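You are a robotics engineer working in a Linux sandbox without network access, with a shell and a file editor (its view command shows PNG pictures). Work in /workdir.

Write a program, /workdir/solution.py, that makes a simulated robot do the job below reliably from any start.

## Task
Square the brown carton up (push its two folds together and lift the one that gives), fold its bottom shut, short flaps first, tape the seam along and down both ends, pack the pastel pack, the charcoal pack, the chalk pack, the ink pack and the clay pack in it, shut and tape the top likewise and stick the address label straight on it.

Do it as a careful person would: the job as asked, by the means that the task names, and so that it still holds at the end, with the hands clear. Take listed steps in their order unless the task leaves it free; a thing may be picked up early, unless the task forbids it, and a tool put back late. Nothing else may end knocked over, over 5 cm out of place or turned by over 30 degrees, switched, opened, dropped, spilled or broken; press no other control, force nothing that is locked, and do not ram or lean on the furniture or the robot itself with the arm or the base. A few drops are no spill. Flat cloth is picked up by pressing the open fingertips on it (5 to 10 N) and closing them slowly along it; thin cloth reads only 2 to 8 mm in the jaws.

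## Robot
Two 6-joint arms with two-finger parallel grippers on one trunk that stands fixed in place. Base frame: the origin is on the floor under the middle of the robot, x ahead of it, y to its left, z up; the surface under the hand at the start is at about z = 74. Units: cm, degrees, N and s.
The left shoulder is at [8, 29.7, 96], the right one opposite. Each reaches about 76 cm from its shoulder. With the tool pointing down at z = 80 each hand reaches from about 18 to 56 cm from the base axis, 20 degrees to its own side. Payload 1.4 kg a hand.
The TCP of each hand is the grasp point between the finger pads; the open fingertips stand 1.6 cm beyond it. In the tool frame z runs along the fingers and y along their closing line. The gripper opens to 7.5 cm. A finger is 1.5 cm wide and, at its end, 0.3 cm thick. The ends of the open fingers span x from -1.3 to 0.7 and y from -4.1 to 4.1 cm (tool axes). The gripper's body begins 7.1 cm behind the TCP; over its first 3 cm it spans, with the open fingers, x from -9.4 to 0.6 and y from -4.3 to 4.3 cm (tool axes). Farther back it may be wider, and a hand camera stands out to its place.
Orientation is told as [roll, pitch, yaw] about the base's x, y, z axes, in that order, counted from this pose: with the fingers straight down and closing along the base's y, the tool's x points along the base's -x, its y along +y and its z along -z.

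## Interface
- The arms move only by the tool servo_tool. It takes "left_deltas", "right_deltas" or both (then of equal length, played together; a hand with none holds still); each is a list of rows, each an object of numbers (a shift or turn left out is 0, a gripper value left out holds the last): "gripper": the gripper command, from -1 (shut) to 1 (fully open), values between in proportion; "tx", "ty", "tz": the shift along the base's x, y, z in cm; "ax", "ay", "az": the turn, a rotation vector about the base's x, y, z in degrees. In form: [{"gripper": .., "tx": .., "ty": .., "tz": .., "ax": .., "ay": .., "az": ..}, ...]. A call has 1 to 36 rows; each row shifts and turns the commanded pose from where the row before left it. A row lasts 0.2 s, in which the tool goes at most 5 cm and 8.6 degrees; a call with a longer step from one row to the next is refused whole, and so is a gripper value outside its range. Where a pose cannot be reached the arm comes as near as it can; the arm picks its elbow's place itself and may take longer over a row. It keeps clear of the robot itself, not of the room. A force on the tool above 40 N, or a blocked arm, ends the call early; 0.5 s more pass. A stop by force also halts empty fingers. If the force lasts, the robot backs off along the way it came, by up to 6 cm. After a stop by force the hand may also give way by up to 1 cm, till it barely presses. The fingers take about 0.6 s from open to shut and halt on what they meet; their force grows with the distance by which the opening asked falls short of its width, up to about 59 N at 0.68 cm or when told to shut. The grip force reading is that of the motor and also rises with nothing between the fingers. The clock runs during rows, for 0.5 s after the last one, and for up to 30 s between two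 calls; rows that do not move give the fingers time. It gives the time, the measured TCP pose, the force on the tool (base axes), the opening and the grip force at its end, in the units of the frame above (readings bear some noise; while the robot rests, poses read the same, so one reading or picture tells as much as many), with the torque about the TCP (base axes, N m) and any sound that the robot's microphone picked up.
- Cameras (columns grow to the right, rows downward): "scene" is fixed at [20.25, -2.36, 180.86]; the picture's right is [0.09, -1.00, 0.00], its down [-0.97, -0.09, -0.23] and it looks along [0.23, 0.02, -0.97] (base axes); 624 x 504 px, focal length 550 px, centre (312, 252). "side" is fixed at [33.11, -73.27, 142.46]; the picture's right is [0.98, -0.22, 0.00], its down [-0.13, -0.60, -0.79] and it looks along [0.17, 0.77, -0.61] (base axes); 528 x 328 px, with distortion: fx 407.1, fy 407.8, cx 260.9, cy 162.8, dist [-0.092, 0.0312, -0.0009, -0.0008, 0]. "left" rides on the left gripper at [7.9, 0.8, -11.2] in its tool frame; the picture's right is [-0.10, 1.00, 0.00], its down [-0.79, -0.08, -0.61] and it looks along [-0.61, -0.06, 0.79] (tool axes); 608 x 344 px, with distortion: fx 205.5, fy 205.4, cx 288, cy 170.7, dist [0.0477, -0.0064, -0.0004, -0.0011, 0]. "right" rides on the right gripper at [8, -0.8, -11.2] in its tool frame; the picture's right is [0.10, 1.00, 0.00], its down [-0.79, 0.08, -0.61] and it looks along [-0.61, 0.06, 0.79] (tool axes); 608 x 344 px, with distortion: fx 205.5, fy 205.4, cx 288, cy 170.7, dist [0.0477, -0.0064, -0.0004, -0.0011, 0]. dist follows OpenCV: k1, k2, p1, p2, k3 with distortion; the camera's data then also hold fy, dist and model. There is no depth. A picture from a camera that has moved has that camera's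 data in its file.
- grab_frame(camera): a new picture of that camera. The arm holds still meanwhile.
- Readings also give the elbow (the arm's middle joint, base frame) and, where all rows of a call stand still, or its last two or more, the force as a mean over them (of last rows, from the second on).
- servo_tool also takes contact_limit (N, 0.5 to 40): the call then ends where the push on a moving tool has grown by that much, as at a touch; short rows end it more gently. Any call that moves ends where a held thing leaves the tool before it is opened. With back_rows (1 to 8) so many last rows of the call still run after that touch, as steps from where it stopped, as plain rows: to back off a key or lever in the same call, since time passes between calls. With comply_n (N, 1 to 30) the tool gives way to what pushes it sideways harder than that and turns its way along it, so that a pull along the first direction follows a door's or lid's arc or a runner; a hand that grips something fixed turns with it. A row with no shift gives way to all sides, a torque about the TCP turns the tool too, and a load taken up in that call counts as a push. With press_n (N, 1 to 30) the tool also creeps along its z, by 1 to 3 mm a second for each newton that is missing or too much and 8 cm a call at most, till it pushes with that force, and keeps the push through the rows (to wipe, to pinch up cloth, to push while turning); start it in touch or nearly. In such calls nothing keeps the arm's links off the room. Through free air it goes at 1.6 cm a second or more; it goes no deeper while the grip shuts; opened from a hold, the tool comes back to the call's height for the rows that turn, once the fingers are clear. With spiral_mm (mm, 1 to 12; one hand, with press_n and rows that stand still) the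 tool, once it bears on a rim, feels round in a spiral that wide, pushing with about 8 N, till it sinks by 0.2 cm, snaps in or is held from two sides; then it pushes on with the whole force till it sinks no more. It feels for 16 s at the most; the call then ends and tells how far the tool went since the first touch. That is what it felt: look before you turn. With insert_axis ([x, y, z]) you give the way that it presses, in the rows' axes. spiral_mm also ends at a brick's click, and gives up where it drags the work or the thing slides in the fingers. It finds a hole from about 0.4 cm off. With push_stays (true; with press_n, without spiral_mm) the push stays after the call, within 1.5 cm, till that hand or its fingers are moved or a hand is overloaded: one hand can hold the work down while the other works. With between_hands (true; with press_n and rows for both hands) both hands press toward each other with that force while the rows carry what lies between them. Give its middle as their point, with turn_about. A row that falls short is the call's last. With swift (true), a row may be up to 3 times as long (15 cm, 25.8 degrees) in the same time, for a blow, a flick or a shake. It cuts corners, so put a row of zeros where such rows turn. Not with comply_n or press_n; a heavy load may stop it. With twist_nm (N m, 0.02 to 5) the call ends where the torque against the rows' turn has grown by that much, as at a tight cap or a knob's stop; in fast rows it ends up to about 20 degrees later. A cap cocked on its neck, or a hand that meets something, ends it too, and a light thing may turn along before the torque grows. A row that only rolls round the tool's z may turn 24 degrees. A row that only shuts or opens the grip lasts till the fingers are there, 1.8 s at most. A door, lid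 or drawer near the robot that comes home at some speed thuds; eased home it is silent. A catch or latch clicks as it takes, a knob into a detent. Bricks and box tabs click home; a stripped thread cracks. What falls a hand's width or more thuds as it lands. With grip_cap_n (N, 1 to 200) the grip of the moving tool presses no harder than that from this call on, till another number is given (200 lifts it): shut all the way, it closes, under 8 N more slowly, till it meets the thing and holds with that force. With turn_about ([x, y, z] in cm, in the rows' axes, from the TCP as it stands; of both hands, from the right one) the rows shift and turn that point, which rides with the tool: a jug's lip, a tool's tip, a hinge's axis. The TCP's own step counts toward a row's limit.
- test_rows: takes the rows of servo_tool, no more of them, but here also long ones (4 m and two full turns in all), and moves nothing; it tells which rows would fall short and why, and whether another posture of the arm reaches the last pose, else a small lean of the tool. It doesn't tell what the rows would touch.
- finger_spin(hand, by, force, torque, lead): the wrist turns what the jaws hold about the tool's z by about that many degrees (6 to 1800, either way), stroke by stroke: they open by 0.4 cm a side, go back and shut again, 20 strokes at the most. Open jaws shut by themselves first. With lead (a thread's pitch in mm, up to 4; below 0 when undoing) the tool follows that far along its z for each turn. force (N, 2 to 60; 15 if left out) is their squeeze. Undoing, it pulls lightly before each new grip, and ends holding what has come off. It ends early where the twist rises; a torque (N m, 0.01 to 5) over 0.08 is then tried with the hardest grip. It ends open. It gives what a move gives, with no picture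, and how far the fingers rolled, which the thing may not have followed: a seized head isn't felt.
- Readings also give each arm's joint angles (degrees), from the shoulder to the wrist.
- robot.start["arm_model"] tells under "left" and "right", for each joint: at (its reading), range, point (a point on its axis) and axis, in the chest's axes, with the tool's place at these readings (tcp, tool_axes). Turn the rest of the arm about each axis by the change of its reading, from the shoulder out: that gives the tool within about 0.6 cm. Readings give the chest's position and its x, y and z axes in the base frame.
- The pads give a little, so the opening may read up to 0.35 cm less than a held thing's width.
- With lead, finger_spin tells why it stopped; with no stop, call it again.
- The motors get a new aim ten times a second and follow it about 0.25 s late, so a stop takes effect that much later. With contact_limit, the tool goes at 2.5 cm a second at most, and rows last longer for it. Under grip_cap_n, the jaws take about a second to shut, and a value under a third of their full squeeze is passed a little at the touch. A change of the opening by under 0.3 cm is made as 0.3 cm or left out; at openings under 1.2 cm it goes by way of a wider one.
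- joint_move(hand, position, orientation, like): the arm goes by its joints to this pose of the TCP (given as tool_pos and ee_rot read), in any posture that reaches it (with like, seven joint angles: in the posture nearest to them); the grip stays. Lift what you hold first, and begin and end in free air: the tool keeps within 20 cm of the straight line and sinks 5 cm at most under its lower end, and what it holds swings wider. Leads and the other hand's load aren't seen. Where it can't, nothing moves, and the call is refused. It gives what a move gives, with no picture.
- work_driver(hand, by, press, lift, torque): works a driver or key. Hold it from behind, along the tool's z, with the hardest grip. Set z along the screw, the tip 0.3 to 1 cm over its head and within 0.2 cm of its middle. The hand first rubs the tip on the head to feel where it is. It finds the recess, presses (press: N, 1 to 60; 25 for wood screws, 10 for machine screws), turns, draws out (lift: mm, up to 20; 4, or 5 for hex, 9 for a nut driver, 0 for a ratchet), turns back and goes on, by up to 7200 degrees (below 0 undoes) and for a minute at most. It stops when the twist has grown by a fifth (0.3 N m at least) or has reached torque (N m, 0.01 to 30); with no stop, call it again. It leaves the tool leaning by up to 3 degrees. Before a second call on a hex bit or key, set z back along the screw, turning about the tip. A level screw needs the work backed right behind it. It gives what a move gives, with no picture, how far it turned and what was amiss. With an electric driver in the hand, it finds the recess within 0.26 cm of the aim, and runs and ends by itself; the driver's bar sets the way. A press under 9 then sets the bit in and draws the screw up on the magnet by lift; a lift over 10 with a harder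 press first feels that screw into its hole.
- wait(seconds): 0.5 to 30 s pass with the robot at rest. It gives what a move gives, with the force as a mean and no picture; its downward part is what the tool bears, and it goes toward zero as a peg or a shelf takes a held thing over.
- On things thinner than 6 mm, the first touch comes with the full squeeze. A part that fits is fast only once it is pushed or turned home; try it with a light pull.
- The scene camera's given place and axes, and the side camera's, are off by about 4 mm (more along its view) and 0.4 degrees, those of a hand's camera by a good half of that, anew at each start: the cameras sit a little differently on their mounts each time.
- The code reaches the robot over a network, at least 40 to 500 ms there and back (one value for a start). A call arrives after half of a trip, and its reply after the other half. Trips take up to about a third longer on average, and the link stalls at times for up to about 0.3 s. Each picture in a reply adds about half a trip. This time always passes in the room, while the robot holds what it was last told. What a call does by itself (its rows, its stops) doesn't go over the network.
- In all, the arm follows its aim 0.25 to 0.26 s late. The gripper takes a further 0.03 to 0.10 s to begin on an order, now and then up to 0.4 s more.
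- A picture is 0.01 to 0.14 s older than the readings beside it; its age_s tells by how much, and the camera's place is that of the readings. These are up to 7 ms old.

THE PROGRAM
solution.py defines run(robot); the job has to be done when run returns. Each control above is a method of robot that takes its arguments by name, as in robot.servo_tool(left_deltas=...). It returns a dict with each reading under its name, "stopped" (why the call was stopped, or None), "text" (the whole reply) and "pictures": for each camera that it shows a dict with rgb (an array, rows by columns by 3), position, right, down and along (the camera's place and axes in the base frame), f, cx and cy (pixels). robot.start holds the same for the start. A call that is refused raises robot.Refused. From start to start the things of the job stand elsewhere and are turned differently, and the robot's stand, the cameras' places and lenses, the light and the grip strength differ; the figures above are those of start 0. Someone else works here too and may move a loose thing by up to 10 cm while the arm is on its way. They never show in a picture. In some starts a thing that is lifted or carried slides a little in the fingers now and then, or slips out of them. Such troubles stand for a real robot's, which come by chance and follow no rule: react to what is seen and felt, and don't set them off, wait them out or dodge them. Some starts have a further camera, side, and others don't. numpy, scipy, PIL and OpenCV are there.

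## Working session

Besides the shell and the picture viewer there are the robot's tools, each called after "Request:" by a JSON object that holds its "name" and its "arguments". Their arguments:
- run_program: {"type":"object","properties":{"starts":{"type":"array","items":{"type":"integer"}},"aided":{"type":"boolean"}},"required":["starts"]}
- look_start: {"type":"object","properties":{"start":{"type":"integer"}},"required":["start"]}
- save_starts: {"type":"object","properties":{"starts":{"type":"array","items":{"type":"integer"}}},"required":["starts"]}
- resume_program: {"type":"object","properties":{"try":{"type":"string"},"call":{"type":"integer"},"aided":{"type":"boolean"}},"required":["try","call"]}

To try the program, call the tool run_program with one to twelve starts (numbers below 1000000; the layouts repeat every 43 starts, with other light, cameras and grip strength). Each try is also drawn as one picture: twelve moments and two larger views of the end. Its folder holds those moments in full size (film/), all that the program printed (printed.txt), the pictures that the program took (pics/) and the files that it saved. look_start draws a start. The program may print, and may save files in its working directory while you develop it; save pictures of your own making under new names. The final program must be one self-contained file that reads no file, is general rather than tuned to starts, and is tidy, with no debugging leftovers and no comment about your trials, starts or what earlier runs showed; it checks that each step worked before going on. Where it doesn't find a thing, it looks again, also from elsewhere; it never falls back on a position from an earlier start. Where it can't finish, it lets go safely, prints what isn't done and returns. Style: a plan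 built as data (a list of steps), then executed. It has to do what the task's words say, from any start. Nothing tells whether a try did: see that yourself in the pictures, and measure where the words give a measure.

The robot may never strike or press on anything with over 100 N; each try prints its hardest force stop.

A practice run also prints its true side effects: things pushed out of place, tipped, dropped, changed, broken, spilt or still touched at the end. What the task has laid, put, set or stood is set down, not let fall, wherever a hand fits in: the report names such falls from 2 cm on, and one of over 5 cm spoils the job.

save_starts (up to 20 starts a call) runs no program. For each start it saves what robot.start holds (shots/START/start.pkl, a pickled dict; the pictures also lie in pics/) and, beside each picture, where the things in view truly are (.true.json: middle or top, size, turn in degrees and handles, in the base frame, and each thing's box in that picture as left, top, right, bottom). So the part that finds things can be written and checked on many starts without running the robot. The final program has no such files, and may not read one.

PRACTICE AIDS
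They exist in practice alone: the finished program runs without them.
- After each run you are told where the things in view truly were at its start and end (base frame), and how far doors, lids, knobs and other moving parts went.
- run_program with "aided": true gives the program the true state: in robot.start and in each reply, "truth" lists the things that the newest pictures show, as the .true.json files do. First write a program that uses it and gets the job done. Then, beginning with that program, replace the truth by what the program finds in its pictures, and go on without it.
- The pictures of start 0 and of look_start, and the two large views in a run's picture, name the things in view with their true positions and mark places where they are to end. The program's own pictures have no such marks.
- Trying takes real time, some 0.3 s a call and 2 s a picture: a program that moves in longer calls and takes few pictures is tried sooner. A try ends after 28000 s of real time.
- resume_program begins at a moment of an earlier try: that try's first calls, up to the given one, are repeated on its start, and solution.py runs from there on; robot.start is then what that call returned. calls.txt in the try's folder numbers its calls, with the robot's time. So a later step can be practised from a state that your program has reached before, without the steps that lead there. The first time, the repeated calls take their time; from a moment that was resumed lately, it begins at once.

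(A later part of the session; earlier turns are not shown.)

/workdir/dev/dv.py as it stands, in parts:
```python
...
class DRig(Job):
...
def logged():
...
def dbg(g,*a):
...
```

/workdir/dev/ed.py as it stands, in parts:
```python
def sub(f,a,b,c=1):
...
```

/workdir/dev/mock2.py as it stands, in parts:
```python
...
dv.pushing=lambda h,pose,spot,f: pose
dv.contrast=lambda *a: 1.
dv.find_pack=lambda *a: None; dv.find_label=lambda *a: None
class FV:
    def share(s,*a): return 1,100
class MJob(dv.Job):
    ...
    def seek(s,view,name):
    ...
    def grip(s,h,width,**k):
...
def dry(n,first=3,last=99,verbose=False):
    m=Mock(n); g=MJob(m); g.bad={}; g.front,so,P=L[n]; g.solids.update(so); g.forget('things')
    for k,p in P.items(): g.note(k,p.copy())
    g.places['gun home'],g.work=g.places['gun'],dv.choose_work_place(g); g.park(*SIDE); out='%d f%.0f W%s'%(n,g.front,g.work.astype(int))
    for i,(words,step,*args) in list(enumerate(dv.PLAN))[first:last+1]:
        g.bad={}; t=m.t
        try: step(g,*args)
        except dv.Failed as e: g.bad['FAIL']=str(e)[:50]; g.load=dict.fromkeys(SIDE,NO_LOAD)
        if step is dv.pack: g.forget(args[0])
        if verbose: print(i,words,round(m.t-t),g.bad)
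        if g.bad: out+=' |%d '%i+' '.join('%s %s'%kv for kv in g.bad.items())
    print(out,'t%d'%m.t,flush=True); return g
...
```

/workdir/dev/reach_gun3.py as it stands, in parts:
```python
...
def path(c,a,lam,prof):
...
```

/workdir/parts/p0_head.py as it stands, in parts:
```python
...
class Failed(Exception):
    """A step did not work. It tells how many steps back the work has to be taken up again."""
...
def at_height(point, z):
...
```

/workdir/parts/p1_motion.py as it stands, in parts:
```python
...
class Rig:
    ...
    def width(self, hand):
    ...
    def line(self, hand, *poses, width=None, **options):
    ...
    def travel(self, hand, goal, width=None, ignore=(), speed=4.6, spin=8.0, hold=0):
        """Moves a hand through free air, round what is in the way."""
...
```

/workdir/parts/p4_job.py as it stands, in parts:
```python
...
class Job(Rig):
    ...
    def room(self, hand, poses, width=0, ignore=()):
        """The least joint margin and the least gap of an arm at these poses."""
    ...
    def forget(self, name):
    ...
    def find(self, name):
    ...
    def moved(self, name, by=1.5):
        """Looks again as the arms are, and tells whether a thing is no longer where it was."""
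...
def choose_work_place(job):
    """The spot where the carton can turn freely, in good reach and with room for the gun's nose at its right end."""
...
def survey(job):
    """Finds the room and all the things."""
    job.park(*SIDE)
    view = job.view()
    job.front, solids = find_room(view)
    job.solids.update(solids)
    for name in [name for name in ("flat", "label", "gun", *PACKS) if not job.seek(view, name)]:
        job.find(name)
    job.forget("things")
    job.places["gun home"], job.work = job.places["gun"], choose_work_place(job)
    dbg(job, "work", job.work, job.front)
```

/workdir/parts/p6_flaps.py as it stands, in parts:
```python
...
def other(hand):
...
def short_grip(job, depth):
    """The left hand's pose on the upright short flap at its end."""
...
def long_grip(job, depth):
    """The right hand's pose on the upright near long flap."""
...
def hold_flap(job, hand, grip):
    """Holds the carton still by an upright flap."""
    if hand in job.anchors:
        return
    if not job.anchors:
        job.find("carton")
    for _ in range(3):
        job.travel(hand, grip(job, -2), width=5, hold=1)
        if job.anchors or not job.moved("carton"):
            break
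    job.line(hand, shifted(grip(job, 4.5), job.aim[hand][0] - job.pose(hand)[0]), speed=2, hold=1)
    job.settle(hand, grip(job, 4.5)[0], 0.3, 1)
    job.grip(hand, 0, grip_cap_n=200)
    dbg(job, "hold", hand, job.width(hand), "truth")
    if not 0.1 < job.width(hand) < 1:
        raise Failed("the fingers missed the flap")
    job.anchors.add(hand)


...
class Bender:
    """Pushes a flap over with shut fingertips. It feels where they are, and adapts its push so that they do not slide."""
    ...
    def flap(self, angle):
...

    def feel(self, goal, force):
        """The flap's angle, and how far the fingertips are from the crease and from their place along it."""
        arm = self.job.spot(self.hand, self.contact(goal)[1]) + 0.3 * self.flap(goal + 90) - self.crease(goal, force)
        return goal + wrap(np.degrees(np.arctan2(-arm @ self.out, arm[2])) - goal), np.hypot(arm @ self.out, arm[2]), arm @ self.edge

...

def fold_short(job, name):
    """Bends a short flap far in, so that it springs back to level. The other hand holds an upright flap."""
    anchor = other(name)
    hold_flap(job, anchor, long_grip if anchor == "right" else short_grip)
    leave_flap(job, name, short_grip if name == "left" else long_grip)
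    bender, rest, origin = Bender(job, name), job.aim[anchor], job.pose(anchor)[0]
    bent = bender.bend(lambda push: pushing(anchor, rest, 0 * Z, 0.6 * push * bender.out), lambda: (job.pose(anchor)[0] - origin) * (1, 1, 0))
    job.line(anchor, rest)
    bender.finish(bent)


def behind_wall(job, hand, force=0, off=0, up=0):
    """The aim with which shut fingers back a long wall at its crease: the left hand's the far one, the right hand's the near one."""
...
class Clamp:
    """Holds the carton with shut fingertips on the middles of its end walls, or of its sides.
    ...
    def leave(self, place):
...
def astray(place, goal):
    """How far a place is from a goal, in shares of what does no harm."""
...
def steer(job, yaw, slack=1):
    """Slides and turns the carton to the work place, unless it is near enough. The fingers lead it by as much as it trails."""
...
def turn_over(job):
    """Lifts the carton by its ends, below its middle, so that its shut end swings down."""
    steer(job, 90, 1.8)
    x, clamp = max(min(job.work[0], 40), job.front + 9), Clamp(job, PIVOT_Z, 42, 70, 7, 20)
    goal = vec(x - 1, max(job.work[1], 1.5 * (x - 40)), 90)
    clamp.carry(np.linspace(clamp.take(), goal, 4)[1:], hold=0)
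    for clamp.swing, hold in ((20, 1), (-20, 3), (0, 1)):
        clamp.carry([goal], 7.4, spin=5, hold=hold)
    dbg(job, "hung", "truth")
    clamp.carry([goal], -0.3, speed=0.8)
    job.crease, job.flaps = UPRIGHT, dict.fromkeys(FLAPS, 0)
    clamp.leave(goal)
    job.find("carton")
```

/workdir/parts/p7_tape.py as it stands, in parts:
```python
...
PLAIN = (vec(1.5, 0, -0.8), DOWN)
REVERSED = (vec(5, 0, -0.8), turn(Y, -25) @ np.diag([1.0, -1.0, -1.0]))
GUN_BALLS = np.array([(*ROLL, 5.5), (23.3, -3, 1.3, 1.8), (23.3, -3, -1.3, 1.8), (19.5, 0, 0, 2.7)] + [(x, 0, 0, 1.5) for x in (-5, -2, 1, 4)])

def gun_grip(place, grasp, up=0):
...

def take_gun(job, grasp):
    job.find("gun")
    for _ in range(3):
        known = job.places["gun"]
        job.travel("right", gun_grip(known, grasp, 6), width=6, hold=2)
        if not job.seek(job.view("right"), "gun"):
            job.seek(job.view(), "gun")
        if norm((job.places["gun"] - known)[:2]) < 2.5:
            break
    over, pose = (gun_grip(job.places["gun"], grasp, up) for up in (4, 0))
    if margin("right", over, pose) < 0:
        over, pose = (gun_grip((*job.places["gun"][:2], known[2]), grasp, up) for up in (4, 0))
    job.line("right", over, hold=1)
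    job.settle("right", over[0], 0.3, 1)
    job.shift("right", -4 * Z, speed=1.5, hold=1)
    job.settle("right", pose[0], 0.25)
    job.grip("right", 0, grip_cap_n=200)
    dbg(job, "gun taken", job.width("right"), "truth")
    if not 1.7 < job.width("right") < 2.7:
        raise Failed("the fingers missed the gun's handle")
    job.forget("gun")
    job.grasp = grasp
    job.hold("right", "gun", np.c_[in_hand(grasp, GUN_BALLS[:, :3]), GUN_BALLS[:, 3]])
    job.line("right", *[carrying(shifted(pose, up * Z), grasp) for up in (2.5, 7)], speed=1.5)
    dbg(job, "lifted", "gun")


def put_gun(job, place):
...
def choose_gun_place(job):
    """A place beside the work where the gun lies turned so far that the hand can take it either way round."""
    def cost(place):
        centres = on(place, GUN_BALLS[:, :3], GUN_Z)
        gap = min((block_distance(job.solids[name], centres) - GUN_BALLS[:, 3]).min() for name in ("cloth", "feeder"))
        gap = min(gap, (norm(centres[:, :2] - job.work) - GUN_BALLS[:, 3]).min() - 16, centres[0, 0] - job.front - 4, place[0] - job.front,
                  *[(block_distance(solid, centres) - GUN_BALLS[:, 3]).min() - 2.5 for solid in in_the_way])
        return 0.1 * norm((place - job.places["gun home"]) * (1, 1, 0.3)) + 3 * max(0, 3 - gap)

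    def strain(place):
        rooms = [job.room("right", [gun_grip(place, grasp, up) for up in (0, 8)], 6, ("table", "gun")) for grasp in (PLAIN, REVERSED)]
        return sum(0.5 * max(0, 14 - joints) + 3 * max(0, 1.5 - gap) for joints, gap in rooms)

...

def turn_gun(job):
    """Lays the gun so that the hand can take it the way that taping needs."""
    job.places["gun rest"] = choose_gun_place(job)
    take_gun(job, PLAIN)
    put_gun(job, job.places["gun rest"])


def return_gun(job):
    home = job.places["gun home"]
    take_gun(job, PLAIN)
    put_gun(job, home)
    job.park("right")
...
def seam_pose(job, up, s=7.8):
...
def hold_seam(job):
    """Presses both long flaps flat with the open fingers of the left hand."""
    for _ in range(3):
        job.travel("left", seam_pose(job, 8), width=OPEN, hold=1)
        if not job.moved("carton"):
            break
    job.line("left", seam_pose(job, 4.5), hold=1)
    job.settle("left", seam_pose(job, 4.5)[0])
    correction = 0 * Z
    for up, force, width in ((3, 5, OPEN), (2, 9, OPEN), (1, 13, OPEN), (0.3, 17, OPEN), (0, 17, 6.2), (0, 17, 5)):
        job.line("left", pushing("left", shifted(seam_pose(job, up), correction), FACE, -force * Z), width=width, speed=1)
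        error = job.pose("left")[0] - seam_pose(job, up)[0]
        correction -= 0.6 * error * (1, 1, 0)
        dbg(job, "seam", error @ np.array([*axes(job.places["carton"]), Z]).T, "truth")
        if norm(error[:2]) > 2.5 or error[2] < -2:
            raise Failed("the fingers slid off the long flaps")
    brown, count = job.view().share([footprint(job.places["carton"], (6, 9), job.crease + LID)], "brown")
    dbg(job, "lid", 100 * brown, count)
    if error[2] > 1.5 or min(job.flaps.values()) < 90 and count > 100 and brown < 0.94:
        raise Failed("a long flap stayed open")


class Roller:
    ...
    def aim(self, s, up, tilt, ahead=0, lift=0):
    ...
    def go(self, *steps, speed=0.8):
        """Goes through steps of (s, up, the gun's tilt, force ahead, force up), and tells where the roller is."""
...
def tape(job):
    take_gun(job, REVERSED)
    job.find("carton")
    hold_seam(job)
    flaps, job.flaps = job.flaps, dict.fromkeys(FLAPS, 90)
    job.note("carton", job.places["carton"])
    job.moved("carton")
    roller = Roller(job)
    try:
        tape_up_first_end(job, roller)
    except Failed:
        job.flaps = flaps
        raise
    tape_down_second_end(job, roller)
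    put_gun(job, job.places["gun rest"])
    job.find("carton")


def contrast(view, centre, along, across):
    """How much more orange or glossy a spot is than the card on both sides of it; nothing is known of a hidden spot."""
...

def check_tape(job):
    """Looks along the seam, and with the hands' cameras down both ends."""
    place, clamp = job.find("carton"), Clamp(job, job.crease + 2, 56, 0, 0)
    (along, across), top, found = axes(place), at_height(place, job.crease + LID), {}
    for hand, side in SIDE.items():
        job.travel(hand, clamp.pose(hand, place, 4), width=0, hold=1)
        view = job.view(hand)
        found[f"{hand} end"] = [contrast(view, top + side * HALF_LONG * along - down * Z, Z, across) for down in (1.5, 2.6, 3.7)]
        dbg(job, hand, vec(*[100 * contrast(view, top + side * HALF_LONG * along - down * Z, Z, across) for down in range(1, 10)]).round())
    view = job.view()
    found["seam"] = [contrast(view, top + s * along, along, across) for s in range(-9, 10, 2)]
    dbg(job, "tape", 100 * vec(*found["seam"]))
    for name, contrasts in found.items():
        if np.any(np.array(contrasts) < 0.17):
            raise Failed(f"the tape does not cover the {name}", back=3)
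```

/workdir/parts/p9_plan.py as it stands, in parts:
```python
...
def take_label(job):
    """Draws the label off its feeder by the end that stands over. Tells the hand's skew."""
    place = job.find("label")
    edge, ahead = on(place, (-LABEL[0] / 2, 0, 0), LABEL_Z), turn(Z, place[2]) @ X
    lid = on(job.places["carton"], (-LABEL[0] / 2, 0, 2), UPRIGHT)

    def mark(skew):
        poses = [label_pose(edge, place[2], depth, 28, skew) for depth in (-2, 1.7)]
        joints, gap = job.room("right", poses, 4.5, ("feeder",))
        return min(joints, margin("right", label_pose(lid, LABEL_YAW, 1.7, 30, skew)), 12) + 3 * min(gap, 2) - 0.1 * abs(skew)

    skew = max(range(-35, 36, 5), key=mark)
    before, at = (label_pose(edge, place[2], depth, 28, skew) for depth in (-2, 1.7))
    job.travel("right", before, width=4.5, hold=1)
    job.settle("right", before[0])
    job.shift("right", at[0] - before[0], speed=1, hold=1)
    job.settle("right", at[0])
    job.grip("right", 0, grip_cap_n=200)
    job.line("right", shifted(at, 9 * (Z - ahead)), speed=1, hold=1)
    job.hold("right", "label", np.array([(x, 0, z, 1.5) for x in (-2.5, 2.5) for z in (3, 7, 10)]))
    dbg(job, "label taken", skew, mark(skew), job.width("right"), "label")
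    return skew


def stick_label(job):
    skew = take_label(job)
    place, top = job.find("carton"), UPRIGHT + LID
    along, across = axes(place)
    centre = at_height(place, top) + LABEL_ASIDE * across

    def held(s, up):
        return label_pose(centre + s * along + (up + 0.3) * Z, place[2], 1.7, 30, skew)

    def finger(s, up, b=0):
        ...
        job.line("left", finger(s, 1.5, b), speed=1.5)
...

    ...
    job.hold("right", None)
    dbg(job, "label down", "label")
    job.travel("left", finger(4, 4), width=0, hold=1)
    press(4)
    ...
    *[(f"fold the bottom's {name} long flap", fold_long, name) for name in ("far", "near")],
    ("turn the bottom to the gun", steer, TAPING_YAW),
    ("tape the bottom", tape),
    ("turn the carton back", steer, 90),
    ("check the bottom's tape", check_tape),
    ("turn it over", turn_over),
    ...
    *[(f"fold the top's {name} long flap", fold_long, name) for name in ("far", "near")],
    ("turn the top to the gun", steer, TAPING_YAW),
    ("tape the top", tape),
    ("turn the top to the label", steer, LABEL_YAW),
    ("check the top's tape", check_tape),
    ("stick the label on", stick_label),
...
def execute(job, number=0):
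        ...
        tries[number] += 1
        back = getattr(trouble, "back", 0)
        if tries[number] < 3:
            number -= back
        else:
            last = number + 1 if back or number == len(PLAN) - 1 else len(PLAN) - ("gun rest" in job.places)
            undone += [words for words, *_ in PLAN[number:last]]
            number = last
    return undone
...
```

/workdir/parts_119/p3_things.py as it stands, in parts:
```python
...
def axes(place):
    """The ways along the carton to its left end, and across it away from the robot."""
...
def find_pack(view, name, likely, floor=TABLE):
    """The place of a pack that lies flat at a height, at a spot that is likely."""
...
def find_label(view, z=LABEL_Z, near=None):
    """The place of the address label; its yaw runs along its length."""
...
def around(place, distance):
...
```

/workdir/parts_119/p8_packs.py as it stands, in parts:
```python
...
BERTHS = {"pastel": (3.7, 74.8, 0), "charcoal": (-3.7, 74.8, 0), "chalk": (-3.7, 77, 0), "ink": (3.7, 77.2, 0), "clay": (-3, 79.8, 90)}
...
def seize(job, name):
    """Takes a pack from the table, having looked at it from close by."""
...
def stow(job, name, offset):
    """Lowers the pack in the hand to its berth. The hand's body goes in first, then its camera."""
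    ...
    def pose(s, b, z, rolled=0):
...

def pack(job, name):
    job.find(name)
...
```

```bash
cd /workdir; rm -rf parts_122; cp -r parts parts_122; cd dev; cat > e.py <<'E'
from ed import sub
# ---- flaps: steer back when out of reach
sub('p6','''    if not job.anchors:
        job.find("carton")
    for _ in range(3):
        job.travel(hand, grip(job, -2), width=5, hold=1)''','''    for _ in range(3):
        job.travel(hand, grip(job, -2), width=5, hold=1)''')
sub('p6','''    def feel(self, goal, force):''','''    def way(self):
        return self.hand, [self.aim(0, off=2.7)] + [self.aim(angle) for angle in range(0, self.until, 20)]

    def feel(self, goal, force):''')
sub('p6','''def fold_short(job, name):
    """Bends a short flap far in, so that it springs back to level. The other hand holds an upright flap."""
    anchor = other(name)
''','''def keep_in_reach(job, ways):
    """Looks at the carton, and steers it back where it stands so that the hands cannot go their ways round it."""
    job.find("carton")
    if any(min(job.room(hand, poses, 0, ("carton", *PACKS))) < 0 for hand, poses in ways()):
        steer(job, 96, 0.8)


def fold_short(job, name):
    """Bends a short flap far in, so that it springs back to level. The other hand holds an upright flap."""
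    anchor = other(name)
    if not job.anchors:
        keep_in_reach(job, lambda: [("left", [short_grip(job, -2)]), ("right", [long_grip(job, -2)]), Bender(job, name).way()])
''')
sub('p6','''    job.find("carton")
    for _ in range(3):
        job.travel(hand, behind_wall(job, hand, 0, 2.5, 3)''','''    keep_in_reach(job, lambda: [(hand, [behind_wall(job, hand, 0, 2.5, 3)]), Bender(job, name).way()])
    for _ in range(3):
        job.travel(hand, behind_wall(job, hand, 0, 2.5, 3)''')
sub('p6','''    job.crease, job.flaps = UPRIGHT, dict.fromkeys(FLAPS, 0)
    clamp.leave(goal)
    job.find("carton")''','''    clamp.leave(goal)
    if np.min(tape_leg(job, "left")) > TAPE_CONTRAST:
        raise Failed("the carton did not swing over")
    job.crease, job.flaps = UPRIGHT, dict.fromkeys(FLAPS, 0)
    job.find("carton")''')
# ---- gun
sub('p7','''def take_gun(job, grasp):
    job.find("gun")
    for _ in range(3):''','''def gun_room(job, place, grasp):
    return job.room("right", [gun_grip(place, grasp, up) for up in (0, 8)], 6, ("table", "gun"))


def take_gun(job, grasp):
    for _ in range(3):''')
sub('p7','''        rooms = [job.room("right", [gun_grip(place, grasp, up) for up in (0, 8)], 6, ("table", "gun")) for grasp in (PLAIN, REVERSED)]
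''','''        rooms = [gun_room(job, place, grasp) for grasp in (PLAIN, REVERSED)]
''')
sub('p7','''def turn_gun(job):
    """Lays the gun so that the hand can take it the way that taping needs."""
    job.places["gun rest"] = choose_gun_place(job)
    take_gun(job, PLAIN)
    put_gun(job, job.places["gun rest"])


def return_gun(job):
    home = job.places["gun home"]
    take_gun(job, PLAIN)
''','''def fetch_gun(job, grasp):
    """Takes the gun. Where it lies wrongly for this grasp, it is first laid at its rest with the other one."""
    place, spare = job.find("gun"), PLAIN if grasp is REVERSED else REVERSED
    if gun_room(job, place, grasp)[0] < 0 < gun_room(job, place, spare)[0]:
        take_gun(job, spare)
        put_gun(job, job.places["gun rest"])
    take_gun(job, grasp)


def turn_gun(job):
    """Lays the gun so that the hand can take it the way that taping needs."""
    job.places["gun rest"] = choose_gun_place(job)
    fetch_gun(job, PLAIN)
    put_gun(job, job.places["gun rest"])


def return_gun(job):
    home = job.places["gun home"]
    fetch_gun(job, PLAIN)
''')
sub('p7','''    job.forget("gun")
    job.grasp = grasp
''','''    job.forget("gun")
    job.places.setdefault("gun home", job.places["gun"])
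    job.grasp = grasp
''')
sub('p7','''(place - job.places["gun home"]) * (1, 1, 0.3)''','''(place - job.places["gun"]) * (1, 1, 0.3)''')
sub('p4','''    job.places["gun home"], job.work = job.places["gun"], choose_work_place(job)''','''    job.work = choose_work_place(job)''')
sub('p7','''        raise Failed("a long flap stayed open")''','''        raise Failed("a long flap stayed open", back=2)''')
sub('p7','''    take_gun(job, REVERSED)
    job.find("carton")
    hold_seam(job)
''','''    steer(job, TAPING_YAW)
    fetch_gun(job, REVERSED)
    job.find("carton")
    hold_seam(job)
''')
sub('p7','''        if not job.moved("carton"):
            break
    job.line("left", seam_pose(job, 4.5), hold=1)''','''        if not job.moved("carton"):
            break
    if astray(job.places["carton"][:3], vec(*job.work, TAPING_YAW)) > 2.2:
        raise Failed("the carton has been moved")
    job.line("left", seam_pose(job, 4.5), hold=1)''')
s=open('/workdir/parts/p7_tape.py').read(); i=s.index('def check_tape'); 
s=s[:i]+'''def tape_leg(job, hand):
    """The contrasts down a hand's end of the carton, seen with that hand's camera."""
    place = job.places["carton"]
    along, across = axes(place)
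    job.travel(hand, Clamp(job, job.crease + 2, 56, 0, 0).pose(hand, place, 4), width=0, hold=1)
    view, edge = job.view(hand), at_height(place, job.crease + LID) + SIDE[hand] * HALF_LONG * along
    dbg(job, hand, vec(*[100 * contrast(view, edge - down * Z, Z, across) for down in range(1, 10)]).round())
    return [contrast(view, edge - down * Z, Z, across) for down in (1.5, 2.6, 3.7)]


def check_tape(job, yaw):
    """Turns the carton to the hands, and looks down both its ends and along the seam."""
    steer(job, yaw)
    found = {f"{hand} end": tape_leg(job, hand) for hand in SIDE}
    view, (along, across), top = job.view(), axes(job.places["carton"]), at_height(job.places["carton"], job.crease + LID)
    found["seam"] = [contrast(view, top + s * along, along, across) for s in range(-9, 10, 2)]
    dbg(job, "tape", 100 * vec(*found["seam"]))
    for name, contrasts in found.items():
        if np.any(np.array(contrasts) < TAPE_CONTRAST):
            raise Failed(f"the tape does not cover the {name}", back=1)
'''
s=s.replace('GUN_BALLS = ','TAPE_CONTRAST = 0.17\nGUN_BALLS = ',1)
open('/workdir/parts/p7_tape.py','w').write(s)
# ---- packs
s=open('/workdir/parts/p8_packs.py').read(); i=s.index('def pack(job')
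s=s[:i]+'''def inside(job, name):
    """Whether a pack is seen in the carton."""
    carton = job.find("carton")
    place = find_pack(job.view(), name, around(carton, 9), BERTHS[name][1])
    dbg(job, "berth", name, None if place is None else (at_height(place, 0) - at_height(carton, 0)) @ np.array(axes(carton)).T, "pack")
    return place is not None


def pack(job, name):
    if name not in job.solids and inside(job, name):
        return
    steer(job, 90, 2.2)
    job.find(name)
    stow(job, name, seize(job, name))
    job.travel("left", ASIDE)
    if not inside(job, name) and job.seek(job.view(), name):
        raise Failed(f"the {name} pack is not in the carton")
'''
open('/workdir/parts/p8_packs.py','w').write(s)
# ---- plan
sub('p9','''    ("turn the bottom to the gun", steer, TAPING_YAW),
''','')
sub('p9','''    ("turn the carton back", steer, 90),
    ("check the bottom's tape", check_tape),''','''    ("check the bottom's tape", check_tape, 90),''')
sub('p9','''    ("turn the top to the gun", steer, TAPING_YAW),
''','')
sub('p9','''    ("turn the top to the label", steer, LABEL_YAW),
    ("check the top's tape", check_tape),''','''    ("check the top's tape", check_tape, LABEL_YAW),''')
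sub('p9','''        back = getattr(trouble, "back", 0)
        if tries[number] < 3:
            number -= back
        else:
            last = number + 1 if back or number == len(PLAN) - 1 else len(PLAN) - ("gun rest" in job.places)
''','''        if tries[number] < 3:
            number -= getattr(trouble, "back", 0)
        else:
            last = number + 1 if PLAN[number][1] in (check_tape, return_gun) else len(PLAN) - ("gun home" in job.places)
''')
sub('p9','''    skew = take_label(job)
    place, top''','''    steer(job, LABEL_YAW, 1.8)
    skew = take_label(job)
    place, top''')
sub('p9','''    dbg(job, "label down", "label")
''','''    dbg(job, "label down", find_label(job.view(), top + 0.6, place), place, "label")
''')
sub('p9','''    dbg(job, "label taken", skew, mark(skew), job.width("right"), "label")
''','''    dbg(job, "label taken", skew, mark(skew), job.width("right"), job.view("right").focal, "label")
''')
E
python3 e.py; sed -i "s/g.places\['gun home'\],g.work=g.places\['gun'\],dv.choose_work_place(g)/g.work=dv.choose_work_place(g)/; s/dv.contrast=lambda \*a: 1\./dv.contrast=lambda *a: float(inspect.stack()[3].function!='turn_over' and inspect.stack()[2].function!='turn_over')/; s/dv.find_pack=lambda \*a: None/dv.find_pack=lambda *a: None; dv.inside=lambda *a: True/" mock2.py; sed -i "s/    def share(s,\*a): return 1,100/    focal=0\n    def share(s,*a): return 1,100/" mock2.py; export OMP_NUM_THREADS=1; python3 mock2.py 1 16 2>&1 | cut -c1-900
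cat > ../solution.py <<'E'
import sys; sys.path.insert(0,'/workdir/dev'); from dv import *
def run(robot):
  with logged():
    g=DRig(robot); go(g,0,patience=3)
E
```

```text
1 f22 W[40  0] t1045
16 f33 W[42  0] |5 reach_folds:chalk -0.3 buckle:chalk -0.4 lay_down:chalk -0.1 straddle_fold:pastel -0.0 straddle_fold:chalk -0.4 buckle:pastel -0.0 t1043
```

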